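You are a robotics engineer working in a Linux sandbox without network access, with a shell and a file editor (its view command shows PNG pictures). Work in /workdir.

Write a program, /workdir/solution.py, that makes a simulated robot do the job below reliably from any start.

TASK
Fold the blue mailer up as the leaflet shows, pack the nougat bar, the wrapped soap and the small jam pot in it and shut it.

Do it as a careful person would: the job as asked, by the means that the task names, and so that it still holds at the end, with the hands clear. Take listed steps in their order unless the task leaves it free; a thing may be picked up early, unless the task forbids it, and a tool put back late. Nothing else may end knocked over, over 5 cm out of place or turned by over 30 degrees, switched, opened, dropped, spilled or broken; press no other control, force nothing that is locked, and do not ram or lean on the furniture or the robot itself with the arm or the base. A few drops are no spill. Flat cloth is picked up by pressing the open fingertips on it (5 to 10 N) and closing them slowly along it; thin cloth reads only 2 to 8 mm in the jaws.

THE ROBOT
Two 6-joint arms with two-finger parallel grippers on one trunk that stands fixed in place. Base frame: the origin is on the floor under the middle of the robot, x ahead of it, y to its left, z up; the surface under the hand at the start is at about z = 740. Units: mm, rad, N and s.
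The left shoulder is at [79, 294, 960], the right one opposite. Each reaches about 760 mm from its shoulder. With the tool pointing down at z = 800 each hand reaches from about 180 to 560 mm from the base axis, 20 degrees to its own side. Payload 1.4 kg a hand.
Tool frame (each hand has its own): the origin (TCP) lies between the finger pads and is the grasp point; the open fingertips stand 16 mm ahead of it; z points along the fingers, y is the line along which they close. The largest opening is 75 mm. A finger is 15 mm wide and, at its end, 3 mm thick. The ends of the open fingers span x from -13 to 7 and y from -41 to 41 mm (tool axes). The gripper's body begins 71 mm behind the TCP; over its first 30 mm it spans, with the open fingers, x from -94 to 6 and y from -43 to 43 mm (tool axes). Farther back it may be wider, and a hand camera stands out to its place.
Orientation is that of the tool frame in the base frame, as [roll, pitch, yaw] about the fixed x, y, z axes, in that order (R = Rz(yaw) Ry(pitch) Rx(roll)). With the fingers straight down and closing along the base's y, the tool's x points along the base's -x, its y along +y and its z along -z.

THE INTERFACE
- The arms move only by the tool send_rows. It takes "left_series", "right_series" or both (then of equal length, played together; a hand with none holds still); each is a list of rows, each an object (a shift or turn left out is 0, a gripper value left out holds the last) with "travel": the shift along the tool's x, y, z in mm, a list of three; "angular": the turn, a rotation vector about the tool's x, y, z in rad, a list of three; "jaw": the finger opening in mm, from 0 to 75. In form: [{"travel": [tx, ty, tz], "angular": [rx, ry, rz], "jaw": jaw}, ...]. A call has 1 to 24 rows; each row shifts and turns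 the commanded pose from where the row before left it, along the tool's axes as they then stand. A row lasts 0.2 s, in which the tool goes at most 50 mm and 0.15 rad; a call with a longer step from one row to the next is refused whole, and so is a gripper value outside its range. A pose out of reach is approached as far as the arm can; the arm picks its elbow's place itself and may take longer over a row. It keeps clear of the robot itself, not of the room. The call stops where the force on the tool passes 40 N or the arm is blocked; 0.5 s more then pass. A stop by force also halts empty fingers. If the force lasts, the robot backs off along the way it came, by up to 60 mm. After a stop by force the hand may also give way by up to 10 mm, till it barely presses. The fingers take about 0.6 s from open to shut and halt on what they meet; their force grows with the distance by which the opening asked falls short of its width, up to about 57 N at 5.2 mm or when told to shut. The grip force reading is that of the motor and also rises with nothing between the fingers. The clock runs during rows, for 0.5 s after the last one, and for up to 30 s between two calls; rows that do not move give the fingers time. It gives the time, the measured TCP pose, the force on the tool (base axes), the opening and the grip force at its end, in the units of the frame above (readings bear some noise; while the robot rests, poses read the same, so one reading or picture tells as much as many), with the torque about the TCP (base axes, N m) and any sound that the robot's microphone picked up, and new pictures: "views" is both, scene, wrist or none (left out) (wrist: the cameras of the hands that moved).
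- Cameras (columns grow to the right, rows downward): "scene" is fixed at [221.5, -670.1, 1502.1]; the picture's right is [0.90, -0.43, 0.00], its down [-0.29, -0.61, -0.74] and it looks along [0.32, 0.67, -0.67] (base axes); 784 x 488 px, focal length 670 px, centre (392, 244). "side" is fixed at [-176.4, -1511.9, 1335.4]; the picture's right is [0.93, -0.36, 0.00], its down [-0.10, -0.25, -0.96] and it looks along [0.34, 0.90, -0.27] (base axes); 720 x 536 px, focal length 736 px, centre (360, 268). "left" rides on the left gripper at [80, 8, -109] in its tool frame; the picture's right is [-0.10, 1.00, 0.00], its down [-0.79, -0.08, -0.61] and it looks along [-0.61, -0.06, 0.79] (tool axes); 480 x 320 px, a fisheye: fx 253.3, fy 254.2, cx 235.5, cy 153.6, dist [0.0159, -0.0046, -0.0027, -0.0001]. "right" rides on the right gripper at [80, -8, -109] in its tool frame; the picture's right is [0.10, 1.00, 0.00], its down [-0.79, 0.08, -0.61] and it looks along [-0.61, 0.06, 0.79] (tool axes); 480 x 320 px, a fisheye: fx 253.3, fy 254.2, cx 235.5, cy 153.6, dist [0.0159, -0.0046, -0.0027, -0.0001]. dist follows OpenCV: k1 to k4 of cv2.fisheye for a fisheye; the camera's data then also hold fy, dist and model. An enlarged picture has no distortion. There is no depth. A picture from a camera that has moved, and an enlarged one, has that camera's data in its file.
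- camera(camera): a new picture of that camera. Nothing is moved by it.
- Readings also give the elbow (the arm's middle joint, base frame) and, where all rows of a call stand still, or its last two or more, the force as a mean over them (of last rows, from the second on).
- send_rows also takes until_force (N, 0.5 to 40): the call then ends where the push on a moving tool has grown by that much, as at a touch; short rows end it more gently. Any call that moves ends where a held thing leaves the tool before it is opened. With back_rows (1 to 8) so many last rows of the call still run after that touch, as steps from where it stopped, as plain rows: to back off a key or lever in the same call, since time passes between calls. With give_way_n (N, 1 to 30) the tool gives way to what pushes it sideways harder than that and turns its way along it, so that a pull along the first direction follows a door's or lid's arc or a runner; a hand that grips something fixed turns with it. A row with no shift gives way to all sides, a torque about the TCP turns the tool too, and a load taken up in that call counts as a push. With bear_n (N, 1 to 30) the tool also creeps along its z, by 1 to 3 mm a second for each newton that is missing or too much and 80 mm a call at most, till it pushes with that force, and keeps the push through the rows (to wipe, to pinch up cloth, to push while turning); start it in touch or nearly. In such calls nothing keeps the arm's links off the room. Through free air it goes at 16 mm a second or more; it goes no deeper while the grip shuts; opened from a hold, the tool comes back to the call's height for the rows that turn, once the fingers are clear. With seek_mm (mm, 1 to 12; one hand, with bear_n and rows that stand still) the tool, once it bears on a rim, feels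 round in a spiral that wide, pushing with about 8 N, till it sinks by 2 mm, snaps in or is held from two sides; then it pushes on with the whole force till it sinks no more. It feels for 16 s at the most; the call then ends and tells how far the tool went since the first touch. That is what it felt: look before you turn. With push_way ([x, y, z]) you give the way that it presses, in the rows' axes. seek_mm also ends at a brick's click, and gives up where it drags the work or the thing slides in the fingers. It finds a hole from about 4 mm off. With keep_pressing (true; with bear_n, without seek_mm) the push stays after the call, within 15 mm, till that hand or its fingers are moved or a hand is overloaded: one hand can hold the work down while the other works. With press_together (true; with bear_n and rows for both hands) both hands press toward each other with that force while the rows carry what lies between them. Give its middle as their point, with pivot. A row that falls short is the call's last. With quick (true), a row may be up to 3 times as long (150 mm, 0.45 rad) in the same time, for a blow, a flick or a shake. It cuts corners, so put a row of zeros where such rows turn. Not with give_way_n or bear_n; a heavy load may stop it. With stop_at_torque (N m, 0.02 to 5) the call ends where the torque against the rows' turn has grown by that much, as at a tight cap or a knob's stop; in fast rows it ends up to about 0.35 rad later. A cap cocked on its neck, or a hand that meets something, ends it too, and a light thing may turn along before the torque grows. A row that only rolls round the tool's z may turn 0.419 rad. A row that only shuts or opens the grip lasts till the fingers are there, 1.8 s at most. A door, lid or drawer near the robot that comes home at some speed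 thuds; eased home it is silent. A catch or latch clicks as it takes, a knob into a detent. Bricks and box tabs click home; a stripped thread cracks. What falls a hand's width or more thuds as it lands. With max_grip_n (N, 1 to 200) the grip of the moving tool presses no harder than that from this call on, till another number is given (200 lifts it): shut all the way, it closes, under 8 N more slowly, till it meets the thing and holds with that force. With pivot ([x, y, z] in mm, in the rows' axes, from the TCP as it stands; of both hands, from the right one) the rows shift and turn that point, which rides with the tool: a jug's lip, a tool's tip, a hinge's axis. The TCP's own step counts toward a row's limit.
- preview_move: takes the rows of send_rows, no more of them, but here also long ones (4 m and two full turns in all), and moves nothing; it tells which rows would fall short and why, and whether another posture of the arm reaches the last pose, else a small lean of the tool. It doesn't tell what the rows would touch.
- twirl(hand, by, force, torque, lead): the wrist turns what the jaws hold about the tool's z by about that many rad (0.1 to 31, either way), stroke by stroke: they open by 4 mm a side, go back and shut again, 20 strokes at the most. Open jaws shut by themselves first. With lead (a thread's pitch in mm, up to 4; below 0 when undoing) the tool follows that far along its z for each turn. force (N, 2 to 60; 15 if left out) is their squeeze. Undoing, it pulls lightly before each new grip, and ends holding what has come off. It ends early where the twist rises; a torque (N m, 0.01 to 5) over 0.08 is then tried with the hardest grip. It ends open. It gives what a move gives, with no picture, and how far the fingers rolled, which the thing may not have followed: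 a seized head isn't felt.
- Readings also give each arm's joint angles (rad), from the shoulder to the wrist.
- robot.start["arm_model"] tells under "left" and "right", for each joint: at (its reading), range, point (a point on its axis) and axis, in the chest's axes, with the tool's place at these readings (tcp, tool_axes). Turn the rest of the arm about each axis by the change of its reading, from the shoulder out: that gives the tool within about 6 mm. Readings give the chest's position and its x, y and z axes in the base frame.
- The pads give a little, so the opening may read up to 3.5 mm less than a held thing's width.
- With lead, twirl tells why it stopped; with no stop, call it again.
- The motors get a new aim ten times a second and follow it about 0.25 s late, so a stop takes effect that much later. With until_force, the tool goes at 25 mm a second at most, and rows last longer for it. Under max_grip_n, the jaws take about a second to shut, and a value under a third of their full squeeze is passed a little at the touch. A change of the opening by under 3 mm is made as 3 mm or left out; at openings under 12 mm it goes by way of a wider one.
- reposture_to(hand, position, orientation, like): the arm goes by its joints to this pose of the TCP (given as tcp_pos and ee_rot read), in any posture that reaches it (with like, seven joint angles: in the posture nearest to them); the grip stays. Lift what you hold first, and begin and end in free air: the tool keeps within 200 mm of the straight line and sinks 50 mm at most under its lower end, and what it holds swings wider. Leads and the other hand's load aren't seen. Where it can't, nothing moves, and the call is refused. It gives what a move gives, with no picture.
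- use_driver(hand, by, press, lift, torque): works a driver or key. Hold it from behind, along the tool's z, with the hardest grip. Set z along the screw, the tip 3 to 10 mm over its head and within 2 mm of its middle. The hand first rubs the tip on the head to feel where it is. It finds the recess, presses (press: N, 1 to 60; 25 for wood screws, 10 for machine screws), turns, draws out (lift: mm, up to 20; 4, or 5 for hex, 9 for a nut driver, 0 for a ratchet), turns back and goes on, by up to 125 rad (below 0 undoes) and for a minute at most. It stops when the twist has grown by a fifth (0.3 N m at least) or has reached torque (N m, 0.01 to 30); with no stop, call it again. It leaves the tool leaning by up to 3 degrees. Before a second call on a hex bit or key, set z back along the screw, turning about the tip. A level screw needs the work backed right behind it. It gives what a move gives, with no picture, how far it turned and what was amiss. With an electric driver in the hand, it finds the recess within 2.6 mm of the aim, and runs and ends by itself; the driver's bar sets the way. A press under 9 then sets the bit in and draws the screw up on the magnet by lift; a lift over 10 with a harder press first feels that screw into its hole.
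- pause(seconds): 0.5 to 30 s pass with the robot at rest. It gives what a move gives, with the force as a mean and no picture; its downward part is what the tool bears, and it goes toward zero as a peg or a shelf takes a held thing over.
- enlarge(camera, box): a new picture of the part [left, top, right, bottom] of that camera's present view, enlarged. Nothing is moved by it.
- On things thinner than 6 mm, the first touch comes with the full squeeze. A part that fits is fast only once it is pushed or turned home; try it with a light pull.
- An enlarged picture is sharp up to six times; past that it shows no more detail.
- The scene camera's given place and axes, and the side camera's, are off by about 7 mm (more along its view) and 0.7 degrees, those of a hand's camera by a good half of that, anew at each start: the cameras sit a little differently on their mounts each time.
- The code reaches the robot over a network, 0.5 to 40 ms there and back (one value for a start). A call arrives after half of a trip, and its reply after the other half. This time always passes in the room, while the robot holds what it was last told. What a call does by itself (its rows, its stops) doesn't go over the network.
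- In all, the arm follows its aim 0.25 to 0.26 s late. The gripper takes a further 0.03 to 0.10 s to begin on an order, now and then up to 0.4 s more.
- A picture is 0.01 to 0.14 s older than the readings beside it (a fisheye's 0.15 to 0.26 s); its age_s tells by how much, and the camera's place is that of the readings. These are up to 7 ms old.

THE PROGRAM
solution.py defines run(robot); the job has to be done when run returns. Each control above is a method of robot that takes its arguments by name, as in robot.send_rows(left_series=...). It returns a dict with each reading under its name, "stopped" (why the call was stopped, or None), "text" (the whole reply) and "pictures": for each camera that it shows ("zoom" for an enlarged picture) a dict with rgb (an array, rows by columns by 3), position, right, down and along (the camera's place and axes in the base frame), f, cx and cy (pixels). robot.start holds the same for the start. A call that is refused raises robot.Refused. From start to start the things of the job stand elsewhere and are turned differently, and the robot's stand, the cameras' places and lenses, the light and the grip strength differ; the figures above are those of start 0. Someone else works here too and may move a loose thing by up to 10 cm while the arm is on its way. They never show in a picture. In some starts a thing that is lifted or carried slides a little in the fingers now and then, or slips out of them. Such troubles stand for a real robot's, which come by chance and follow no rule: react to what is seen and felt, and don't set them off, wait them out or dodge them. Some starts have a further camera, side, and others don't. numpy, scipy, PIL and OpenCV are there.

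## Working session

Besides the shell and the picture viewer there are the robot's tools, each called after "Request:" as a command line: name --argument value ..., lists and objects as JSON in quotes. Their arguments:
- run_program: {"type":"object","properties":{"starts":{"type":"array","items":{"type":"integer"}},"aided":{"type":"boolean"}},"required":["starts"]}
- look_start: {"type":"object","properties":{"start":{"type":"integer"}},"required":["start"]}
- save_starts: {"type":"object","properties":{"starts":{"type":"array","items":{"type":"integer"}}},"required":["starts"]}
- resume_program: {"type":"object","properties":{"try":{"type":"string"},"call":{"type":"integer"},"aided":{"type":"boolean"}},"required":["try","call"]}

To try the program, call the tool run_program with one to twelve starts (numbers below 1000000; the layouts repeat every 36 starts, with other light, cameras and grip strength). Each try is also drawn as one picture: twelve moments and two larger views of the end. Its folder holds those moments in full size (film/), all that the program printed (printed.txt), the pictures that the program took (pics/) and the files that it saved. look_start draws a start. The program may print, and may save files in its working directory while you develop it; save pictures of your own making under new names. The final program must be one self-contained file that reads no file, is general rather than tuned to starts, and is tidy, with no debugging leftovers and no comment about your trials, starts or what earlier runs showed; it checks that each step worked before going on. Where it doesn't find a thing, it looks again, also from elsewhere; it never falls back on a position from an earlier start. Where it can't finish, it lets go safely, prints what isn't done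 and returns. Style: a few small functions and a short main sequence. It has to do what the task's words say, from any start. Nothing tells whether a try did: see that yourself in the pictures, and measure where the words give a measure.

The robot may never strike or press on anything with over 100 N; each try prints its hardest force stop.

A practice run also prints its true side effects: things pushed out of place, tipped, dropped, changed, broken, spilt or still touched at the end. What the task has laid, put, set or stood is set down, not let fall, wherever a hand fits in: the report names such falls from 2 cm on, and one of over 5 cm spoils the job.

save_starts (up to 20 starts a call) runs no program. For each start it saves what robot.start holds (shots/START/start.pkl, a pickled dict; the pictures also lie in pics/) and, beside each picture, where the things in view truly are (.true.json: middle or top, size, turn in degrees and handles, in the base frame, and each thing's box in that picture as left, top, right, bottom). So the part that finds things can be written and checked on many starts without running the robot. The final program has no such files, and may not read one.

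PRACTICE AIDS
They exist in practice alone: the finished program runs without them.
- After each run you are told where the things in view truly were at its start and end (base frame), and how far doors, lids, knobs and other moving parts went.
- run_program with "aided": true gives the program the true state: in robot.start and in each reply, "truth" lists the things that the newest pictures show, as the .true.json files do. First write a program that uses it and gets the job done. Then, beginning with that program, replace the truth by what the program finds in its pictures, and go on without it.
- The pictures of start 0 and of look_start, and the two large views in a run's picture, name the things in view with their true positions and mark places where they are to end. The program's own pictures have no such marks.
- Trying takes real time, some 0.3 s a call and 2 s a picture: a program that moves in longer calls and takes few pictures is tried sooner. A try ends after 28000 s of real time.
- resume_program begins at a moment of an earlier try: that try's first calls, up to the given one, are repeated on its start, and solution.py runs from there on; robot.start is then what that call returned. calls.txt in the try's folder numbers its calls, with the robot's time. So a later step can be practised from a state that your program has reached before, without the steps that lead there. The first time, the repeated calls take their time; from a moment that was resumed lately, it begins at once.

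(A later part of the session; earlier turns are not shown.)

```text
truly, at the start (base frame, mm): blue mailer middle [463.0, -234.0, 741.0], turned -98.0 degrees; nougat bar middle [375.0, 46.0, 748.0], turned 15.0 degrees; blue mailer inside top [467.0, -235.0, 743.0], turned -98.0 degrees; wrapped soap middle [508.0, 44.0, 750.0], turned -66.0 degrees; small jam pot middle [357.0, 123.0, 755.0], turned -169.0 degrees; blue mailer front wall middle [377.0, -222.0, 741.0], turned to 0.0 degrees (shut 90.0, open 0.0); blue mailer left front ear middle [394.0, -108.0, 741.0], turned to -0.0 degrees (shut 90.0, open 0.0); blue mailer left inner wall middle [490.0, -45.0, 741.0], turned to 0.0 degrees (shut 90.0, open 0.0); blue mailer right front ear middle [362.0, -336.0, 741.0], turned to -0.0 degrees (shut 90.0, open 0.0); blue mailer left wall top middle [485.0, -78.0, 741.0], turned to 0.0 degrees (shut 90.0, open 0.0); blue mailer left outer wall middle [481.0, -112.0, 741.0], turned to -0.0 degrees (shut 90.0, open 0.0); blue mailer right outer wall middle [445.0, -357.0, 741.0], turned to -0.0 degrees (shut 90.0, open 0.0); blue mailer right wall top middle [440.0, -391.0, 741.0], turned to 0.0 degrees (shut 90.0, open 0.0); blue mailer back wall middle [549.0, -247.0, 741.0], turned to -0.0 degrees (shut 90.0, open 0.0); blue mailer left back ear middle [564.0, -133.0, 741.0], turned to 0.0 degrees (shut 90.0, open 0.0); blue mailer right inner wall middle [435.0, -423.0, 741.0], turned to 0.0 degrees (shut 90.0, open 0.0)
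truly, at the end (base frame, mm): blue mailer middle [400.0, -75.0, 741.0], turned -88.0 degrees; nougat bar middle [401.0, -75.0, 751.0], turned 1.0 degrees; blue mailer inside top [404.0, -75.0, 743.0], turned -88.0 degrees; wrapped soap middle [406.0, -31.0, 753.0], turned 2.0 degrees; small jam pot middle [393.0, -122.0, 758.0], turned -140.0 degrees; blue mailer right wall top middle [403.0, -165.0, 803.0], turned to 82.4 degrees (shut 90.0, open 0.0); blue mailer right front ear middle [371.0, -166.0, 771.0], turned to 89.5 degrees (shut 90.0, open 0.0); blue mailer right outer wall middle [403.0, -169.0, 772.0], turned to 89.6 degrees (shut 90.0, open 0.0); blue mailer right inner wall middle [403.0, -162.0, 773.0], turned to 96.9 degrees (shut 90.0, open 0.0); blue mailer right lid wing middle [403.0, -156.0, 778.0], turned to 91.7 degrees (shut 90.0, open 0.0); blue mailer right back ear middle [434.0, -164.0, 770.0], turned to 89.5 degrees (shut 90.0, open 0.0); blue mailer front wall middle [343.0, -77.0, 772.0], turned to 89.2 degrees (shut 90.0, open 0.0); blue mailer tuck flap middle [346.0, -77.0, 771.0], turned to 88.4 degrees (shut 90.0, open 0.0); blue mailer lid middle [401.0, -75.0, 800.0], turned to 91.2 degrees (shut 90.0, open 0.0); blue mailer back wall middle [456.0, -73.0, 772.0], turned to 91.2 degrees (shut 90.0, open 0.0); blue mailer left wall top middle [398.0, 15.0, 803.0], turned to 80.1 degrees (shut 90.0, open 0.0)
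truly, parts that move: blue mailer front wall turns from 90 (shut) to 0 (open) degrees: 0 at the start, 0 to 138.2 on the way, 89.2 at the end; blue mailer left front ear turns from 90 (shut) to 0 (open) degrees: -0 at the start, -2.8 to 165.9 on the way, 89.5 at the end; blue mailer left inner wall turns from 90 (shut) to 0 (open) degrees: 0 at the start, -0.5 to 119.2 on the way, 99.2 at the end; blue mailer right front ear turns from 90 (shut) to 0 (open) degrees: -0 at the start, -2.8 to 172 on the way, 89.5 at the end; blue mailer left wall top turns from 90 (shut) to 0 (open) degrees: 0 at the start, -1 to 80.2 on the way, 80.1 at the end; blue mailer left outer wall turns from 90 (shut) to 0 (open) degrees: -0 at the start, -5.3 to 90.4 on the way, 89.6 at the end; blue mailer right outer wall turns from 90 (shut) to 0 (open) degrees: -0 at the start, -1.3 to 90.4 on the way, 89.6 at the end; blue mailer right wall top turns from 90 (shut) to 0 (open) degrees: 0 at the start, 0 to 99.3 on the way, 82.4 at the end
The mailer is folded, packed and shut.

start 440: the program ran to its end; ended at 568 s after 342 calls; force stops 0; side effects: none; picture: runs/137_start440/film.png
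truly, at the start (base frame, mm): blue mailer middle [456.0, -181.0, 741.0], turned -95.0 degrees; nougat bar middle [486.0, 140.0, 748.0], turned 116.0 degrees; blue mailer inside top [460.0, -181.0, 743.0], turned -95.0 degrees; wrapped soap middle [684.0, 50.0, 750.0], turned 136.0 degrees; small jam pot middle [680.0, 146.0, 755.0], turned -144.0 degrees; blue mailer front wall middle [369.0, -173.0, 741.0], turned to 0.0 degrees (shut 90.0, open 0.0); blue mailer right front ear middle [359.0, -287.0, 741.0], turned to -0.0 degrees (shut 90.0, open 0.0); blue mailer left front ear middle [381.0, -58.0, 741.0], turned to -0.0 degrees (shut 90.0, open 0.0); blue mailer right outer wall middle [444.0, -304.0, 741.0], turned to -0.0 degrees (shut 90.0, open 0.0); blue mailer right wall top middle [441.0, -338.0, 741.0], turned to 0.0 degrees (shut 90.0, open 0.0); blue mailer left outer wall middle [468.0, -58.0, 741.0], turned to -0.0 degrees (shut 90.0, open 0.0); blue mailer back wall middle [542.0, -189.0, 741.0], turned to -0.0 degrees (shut 90.0, open 0.0); blue mailer right inner wall middle [437.0, -371.0, 741.0], turned to 0.0 degrees (shut 90.0, open 0.0); blue mailer left wall top middle [471.0, -24.0, 741.0], turned to 0.0 degrees (shut 90.0, open 0.0); blue mailer right back ear middle [530.0, -304.0, 741.0], turned to 0.0 degrees (shut 90.0, open 0.0); blue mailer left back ear middle [552.0, -75.0, 741.0], turned to 0.0 degrees (shut 90.0, open 0.0)
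truly, at the end (base frame, mm): blue mailer middle [404.0, -81.0, 741.0], turned -92.0 degrees; nougat bar middle [409.0, -81.0, 751.0], turned 179.0 degrees; blue mailer inside top [408.0, -81.0, 743.0], turned -92.0 degrees; wrapped soap middle [407.0, -40.0, 753.0], turned 178.0 degrees; small jam pot middle [405.0, -124.0, 758.0], turned -132.0 degrees; blue mailer right wall top middle [401.0, -171.0, 803.0], turned to 81.9 degrees (shut 90.0, open 0.0); blue mailer right front ear middle [369.0, -170.0, 771.0], turned to 89.5 degrees (shut 90.0, open 0.0); blue mailer right outer wall middle [401.0, -174.0, 772.0], turned to 89.6 degrees (shut 90.0, open 0.0); blue mailer right inner wall middle [402.0, -167.0, 773.0], turned to 97.4 degrees (shut 90.0, open 0.0); blue mailer right lid wing middle [402.0, -161.0, 778.0], turned to 93.9 degrees (shut 90.0, open 0.0); blue mailer right back ear middle [432.0, -172.0, 770.0], turned to 89.5 degrees (shut 90.0, open 0.0); blue mailer lid middle [404.0, -81.0, 800.0], turned to 91.2 degrees (shut 90.0, open 0.0); blue mailer front wall middle [347.0, -79.0, 772.0], turned to 89.1 degrees (shut 90.0, open 0.0); blue mailer tuck flap middle [350.0, -79.0, 771.0], turned to 88.4 degrees (shut 90.0, open 0.0); blue mailer back wall middle [460.0, -82.0, 772.0], turned to 91.3 degrees (shut 90.0, open 0.0); blue mailer left wall top middle [406.0, 9.0, 803.0], turned to 80.2 degrees (shut 90.0, open 0.0)
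truly, parts that move: blue mailer front wall turns from 90 (shut) to 0 (open) degrees: 0 at the start, 0 to 138.5 on the way, 89.1 at the end; blue mailer right front ear turns from 90 (shut) to 0 (open) degrees: -0 at the start, -3 to 172 on the way, 89.5 at the end; blue mailer left front ear turns from 90 (shut) to 0 (open) degrees: -0 at the start, -2.9 to 164.4 on the way, 89.5 at the end; blue mailer right outer wall turns from 90 (shut) to 0 (open) degrees: -0 at the start, -1.4 to 90.4 on the way, 89.6 at the end; blue mailer right wall top turns from 90 (shut) to 0 (open) degrees: 0 at the start, 0 to 99.3 on the way, 81.9 at the end; blue mailer left outer wall turns from 90 (shut) to 0 (open) degrees: -0 at the start, -3.1 to 90.4 on the way, 89.6 at the end; blue mailer back wall turns from 90 (shut) to 0 (open) degrees: -0 at the start, -1.5 to 92.4 on the way, 91.3 at the end; blue mailer right inner wall turns from 90 (shut) to 0 (open) degrees: 0 at the start, 0 to 108.6 on the way, 97.4 at the end
The mailer is folded, packed and shut.

start 441: the program ran to its end; ended at 593 s after 366 calls; force stops 1, the hardest at 40 N; side effects: none; picture: runs/137_start441/film.png
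truly, at the start (base frame, mm): blue mailer middle [318.0, -105.0, 741.0], turned -128.0 degrees; nougat bar middle [407.0, 189.0, 748.0], turned -56.0 degrees; blue mailer inside top [321.0, -107.0, 743.0], turned -128.0 degrees; wrapped soap middle [219.0, 210.0, 750.0], turned 26.0 degrees; small jam pot middle [326.0, 184.0, 755.0], turned -81.0 degrees; blue mailer back wall middle [387.0, -158.0, 741.0], turned to -0.0 degrees (shut 90.0, open 0.0); blue mailer front wall middle [249.0, -52.0, 741.0], turned to 0.0 degrees (shut 90.0, open 0.0); blue mailer right outer wall middle [242.0, -203.0, 741.0], turned to -0.0 degrees (shut 90.0, open 0.0); blue mailer left front ear middle [320.0, 39.0, 741.0], turned to -0.0 degrees (shut 90.0, open 0.0); blue mailer right back ear middle [315.0, -248.0, 741.0], turned to 0.0 degrees (shut 90.0, open 0.0); blue mailer left outer wall middle [393.0, -6.0, 741.0], turned to -0.0 degrees (shut 90.0, open 0.0); blue mailer right front ear middle [180.0, -144.0, 741.0], turned to -0.0 degrees (shut 90.0, open 0.0); blue mailer right wall top middle [221.0, -230.0, 741.0], turned to 0.0 degrees (shut 90.0, open 0.0); blue mailer left back ear middle [455.0, -66.0, 741.0], turned to 0.0 degrees (shut 90.0, open 0.0); blue mailer lid middle [454.0, -210.0, 741.0], turned to -0.0 degrees (shut 90.0, open 0.0); blue mailer left wall top middle [414.0, 21.0, 741.0], turned to 0.0 degrees (shut 90.0, open 0.0)
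truly, at the end (base frame, mm): blue mailer middle [405.0, -82.0, 741.0], turned -90.0 degrees; nougat bar middle [409.0, -83.0, 751.0], turned 0.0 degrees; blue mailer inside top [409.0, -82.0, 743.0], turned -90.0 degrees; wrapped soap middle [407.0, -40.0, 753.0], turned 1.0 degrees; small jam pot middle [402.0, -131.0, 758.0], turned -28.0 degrees; blue mailer right wall top middle [406.0, -172.0, 803.0], turned to 80.5 degrees (shut 90.0, open 0.0); blue mailer right front ear middle [374.0, -172.0, 771.0], turned to 89.5 degrees (shut 90.0, open 0.0); blue mailer right outer wall middle [406.0, -175.0, 772.0], turned to 89.6 degrees (shut 90.0, open 0.0); blue mailer right inner wall middle [406.0, -168.0, 774.0], turned to 98.7 degrees (shut 90.0, open 0.0); blue mailer right lid wing middle [406.0, -162.0, 778.0], turned to 93.7 degrees (shut 90.0, open 0.0); blue mailer right back ear middle [437.0, -172.0, 770.0], turned to 89.5 degrees (shut 90.0, open 0.0); blue mailer lid middle [406.0, -82.0, 800.0], turned to 91.2 degrees (shut 90.0, open 0.0); blue mailer front wall middle [348.0, -82.0, 772.0], turned to 89.2 degrees (shut 90.0, open 0.0); blue mailer tuck flap middle [351.0, -82.0, 771.0], turned to 88.4 degrees (shut 90.0, open 0.0); blue mailer back wall middle [461.0, -82.0, 772.0], turned to 91.2 degrees (shut 90.0, open 0.0); blue mailer left wall top middle [405.0, 8.0, 803.0], turned to 79.8 degrees (shut 90.0, open 0.0)
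truly, parts that move: blue mailer back wall turns from 90 (shut) to 0 (open) degrees: -0 at the start, -0.7 to 91.4 on the way, 91.2 at the end; blue mailer front wall turns from 90 (shut) to 0 (open) degrees: 0 at the start, 0 to 138.2 on the way, 89.2 at the end; blue mailer right outer wall turns from 90 (shut) to 0 (open) degrees: -0 at the start, -1.4 to 90.4 on the way, 89.6 at the end; blue mailer left front ear turns from 90 (shut) to 0 (open) degrees: -0 at the start, -2.7 to 164.1 on the way, 89.5 at the end; blue mailer right back ear turns from 90 (shut) to 0 (open) degrees: 0 at the start, -1.3 to 172 on the way, 89.5 at the end; blue mailer left outer wall turns from 90 (shut) to 0 (open) degrees: -0 at the start, -4.6 to 90.5 on the way, 89.6 at the end; blue mailer right front ear turns from 90 (shut) to 0 (open) degrees: -0 at the start, -2.8 to 172 on the way, 89.5 at the end; blue mailer right wall top turns from 90 (shut) to 0 (open) degrees: 0 at the start, 0 to 99.1 on the way, 80.5 at the end
The mailer is folded, packed and shut.

start 442: the program ran to its end; ended at 604 s after 360 calls; force stops 0; side effects: none; picture: runs/137_start442/film.png
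truly, at the start (base frame, mm): blue mailer middle [474.0, -308.0, 741.0], turned -117.0 degrees; nougat bar middle [711.0, -30.0, 748.0], turned 100.0 degrees; blue mailer inside top [478.0, -310.0, 743.0], turned -117.0 degrees; wrapped soap middle [497.0, 14.0, 750.0], turned 66.0 degrees; small jam pot middle [417.0, -14.0, 755.0], turned -51.0 degrees; blue mailer front wall middle [397.0, -269.0, 741.0], turned to 0.0 degrees (shut 90.0, open 0.0); blue mailer right front ear middle [346.0, -373.0, 741.0], turned to -0.0 degrees (shut 90.0, open 0.0); blue mailer right outer wall middle [418.0, -419.0, 741.0], turned to -0.0 degrees (shut 90.0, open 0.0); blue mailer left front ear middle [449.0, -167.0, 741.0], turned to -0.0 degrees (shut 90.0, open 0.0); blue mailer right wall top middle [403.0, -449.0, 741.0], turned to 0.0 degrees (shut 90.0, open 0.0); blue mailer right inner wall middle [388.0, -479.0, 741.0], turned to 0.0 degrees (shut 90.0, open 0.0); blue mailer left outer wall middle [530.0, -198.0, 741.0], turned to -0.0 degrees (shut 90.0, open 0.0); blue mailer back wall middle [552.0, -348.0, 741.0], turned to -0.0 degrees (shut 90.0, open 0.0); blue mailer right back ear middle [499.0, -450.0, 741.0], turned to 0.0 degrees (shut 90.0, open 0.0); blue mailer left wall top middle [545.0, -168.0, 741.0], turned to 0.0 degrees (shut 90.0, open 0.0); blue mailer left back ear middle [602.0, -244.0, 741.0], turned to 0.0 degrees (shut 90.0, open 0.0)
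truly, at the end (base frame, mm): blue mailer middle [396.0, -83.0, 741.0], turned -91.0 degrees; nougat bar middle [401.0, -84.0, 751.0], turned 180.0 degrees; blue mailer inside top [400.0, -83.0, 743.0], turned -91.0 degrees; wrapped soap middle [405.0, -41.0, 753.0], turned 178.0 degrees; small jam pot middle [395.0, -129.0, 758.0], turned 29.0 degrees; blue mailer right wall top middle [395.0, -173.0, 803.0], turned to 80.6 degrees (shut 90.0, open 0.0); blue mailer right front ear middle [363.0, -172.0, 771.0], turned to 89.5 degrees (shut 90.0, open 0.0); blue mailer right outer wall middle [395.0, -176.0, 772.0], turned to 89.6 degrees (shut 90.0, open 0.0); blue mailer right inner wall middle [395.0, -169.0, 774.0], turned to 98.6 degrees (shut 90.0, open 0.0); blue mailer right lid wing middle [396.0, -164.0, 778.0], turned to 92.1 degrees (shut 90.0, open 0.0); blue mailer right back ear middle [426.0, -173.0, 770.0], turned to 89.5 degrees (shut 90.0, open 0.0); blue mailer front wall middle [339.0, -82.0, 772.0], turned to 89.1 degrees (shut 90.0, open 0.0); blue mailer lid middle [396.0, -83.0, 800.0], turned to 91.2 degrees (shut 90.0, open 0.0); blue mailer tuck flap middle [342.0, -82.0, 771.0], turned to 88.4 degrees (shut 90.0, open 0.0); blue mailer back wall middle [452.0, -83.0, 772.0], turned to 91.2 degrees (shut 90.0, open 0.0); blue mailer left lid wing middle [397.0, -6.0, 778.0], turned to 103.3 degrees (shut 90.0, open 0.0)
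truly, parts that move: blue mailer front wall turns from 90 (shut) to 0 (open) degrees: 0 at the start, 0 to 137.7 on the way, 89.1 at the end; blue mailer right front ear turns from 90 (shut) to 0 (open) degrees: -0 at the start, -2.2 to 172 on the way, 89.5 at the end; blue mailer right outer wall turns from 90 (shut) to 0 (open) degrees: -0 at the start, -1.1 to 90.4 on the way, 89.6 at the end; blue mailer left front ear turns from 90 (shut) to 0 (open) degrees: -0 at the start, -2.2 to 164.5 on the way, 89.5 at the end; blue mailer right wall top turns from 90 (shut) to 0 (open) degrees: 0 at the start, 0 to 99.1 on the way, 80.6 at the end; blue mailer right inner wall turns from 90 (shut) to 0 (open) degrees: 0 at the start, 0 to 109.4 on the way, 98.6 at the end; blue mailer left outer wall turns from 90 (shut) to 0 (open) degrees: -0 at the start, -5.4 to 90.5 on the way, 89.6 at the end; blue mailer back wall turns from 90 (shut) to 0 (open) degrees: -0 at the start, -1.5 to 91.3 on the way, 91.2 at the end
The mailer is folded, packed and shut.
```

```bash
cd /workdir && cmp solution.py old/final137.py && cmp solution.py runs/137_start434/solution.py && echo same; ls runs/137_start434/pics | grep png | tail -22 | tr '\n' ' '; grep -n camera runs/137_start434/calls.txt | tail -16 | tr '\n' ';'; sed -n '/^def pack(/,$p' src/e_pack.py
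```

```text
same
146_left.png 154_left.png 191_right.png 199_right.png 206_right.png 215_right.png 225_right.png 273_left.png 276_left.png 279_left.png 287_left.png 295_left.png 303_left.png 311_left.png 320_left.png 323_left.png 326_left.png 334_left.png 344_right.png 352_left.png 360_right.png 378_right.png 193:193 304.4 s camera;237:237 373.0 s camera;240:240 377.4 s camera;243:243 382.3 s camera;250:250 393.8 s camera;258:258 407.0 s camera;265:265 418.9 s camera;273:273 433.5 s camera;281:281 447.5 s camera;284:284 450.4 s camera;287:287 453.4 s camera;294:294 464.5 s camera;304:304 482.5 s camera;311:311 494.2 s camera;319:319 507.7 s camera;336:336 538.6 s camera;def pack(bot, good, take, leave):
    """Takes the good, carries it low to the tray and sets it down in its slot; tells whether it got there."""
    beside = shift(-30, 175 - good.slot) @ leave
    if not take_hold(bot, good, take, good.width + 22):
        return False
    for goal, step in (up(28) @ take @ up(-10), 10), (bot.box @ up(36) @ beside, 25), (bot.box @ up(80) @ beside, 25):
        bot.go(LEFT, goal, step=step, turn=6)
        if not holding(bot):
            return False
    bot.look(LEFT, {'lid': 2})
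    bot.move(LEFT, shift(-8, 0, 80) @ leave, step=20)
    held = holding(bot)
    bot.move(LEFT, shift(0, 4, 30) @ leave, shift(0, 4, 16) @ leave, up(13) @ leave, up(8) @ leave, step=12)
    bot.move(LEFT, leave, leave, step=3)
    bot.move(LEFT, leave, leave, leave, up(10) @ leave, jaw=bot.opening(LEFT) + 5, step=5)
    bot.move(LEFT, up(60) @ leave, shift(-20, 0, 100) @ leave, up(120) @ beside, step=25)
    return held


def pack_goods(bot):
    """Packs the goods, those first that can be taken as they lie."""
    left, places = list(GOODS), {}
    for attempt in range(16):
        if any(good.name not in places for good in left):
            places.update(survey_goods(bot, [good for good in left if good.name not in places], attempt % 3 * 12))
        known = sorted(((good, places[good.name]) for good in left if good.name in places),
                       key=lambda pair: norm(pair[1][:3, 3] - bot.arms[LEFT].points[0]))
        if not known:
            continue

        def plan(planner, good, place):
            return planner(bot, good, place, [pair for pair in known if pair[0] is not good])

        planner, good, place, poses = next(((planner, *pair, poses) for planner in (plan_grasp, plan_drag)
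                                            for pair in known if (poses := plan(planner, *pair))), [None] * 4)
        if not poses:
            places.clear()
            continue
        bot.go(LEFT, hover_over(poses[0]), jaw=75, max_grip_n=200)
        del places[good.name]
        now = see_again(bot, good, place)
        if now is not None and not stayed(place, now):
            places[good.name] = now
        elif now is not None and planner is plan_drag:
            drag(bot, good, *(plan(planner, good, now) or poses))
        elif now is not None and pack(bot, good, *(plan(planner, good, now) or poses)):
            left = [other for other in left if other is not good]
        if not left:
            return
    raise Stuck('not packed: ' + ', '.join(good.name for good in left))
```

View /workdir/runs/137_start434/film.png

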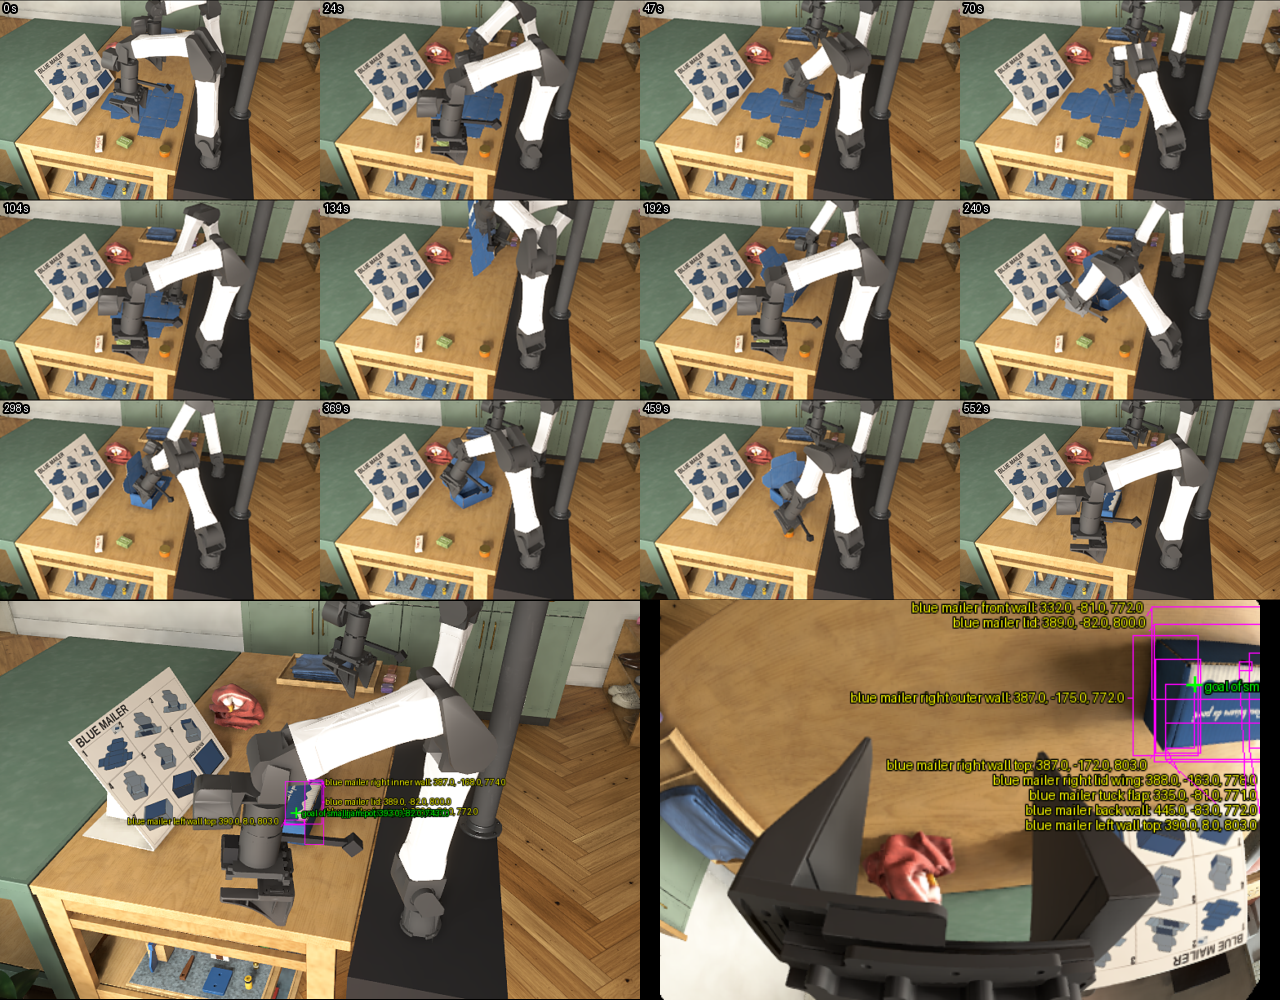

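```bash
cd /workdir && python3 -c "
import cv2,numpy as np
ims=[cv2.resize(cv2.imread(f'runs/137_start434/pics/{n}.png'),None,fx=1.35,fy=1.35,interpolation=cv2.INTER_CUBIC) for n in ('334_left','344_right','352_left','360_right')]
im=np.vstack([np.hstack(ims[:2]),np.hstack(ims[2:])])
cv2.imwrite('tmp/v.png',np.uint8(255*(im/255)**.7))"
```

```text
(no output)
```

View /workdir/tmp/v.png

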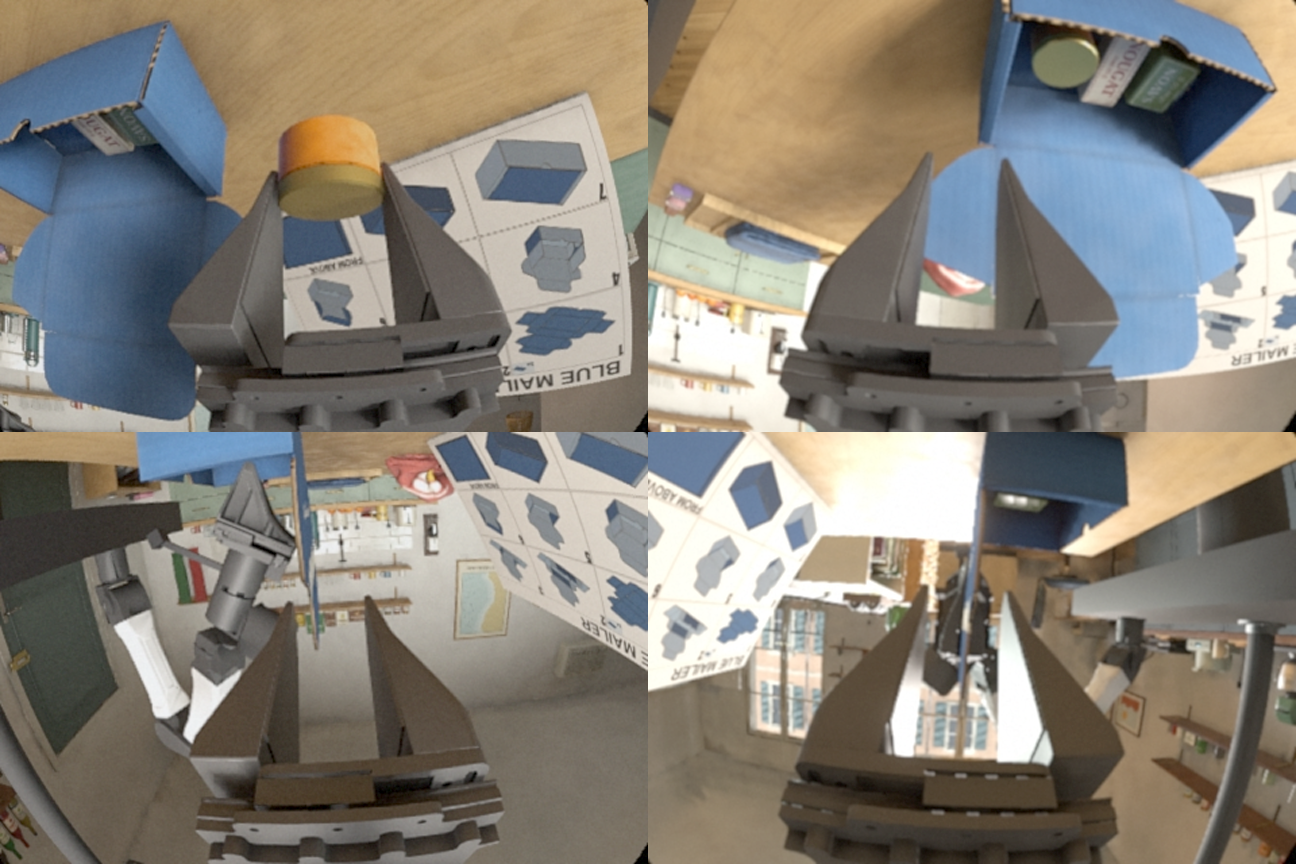

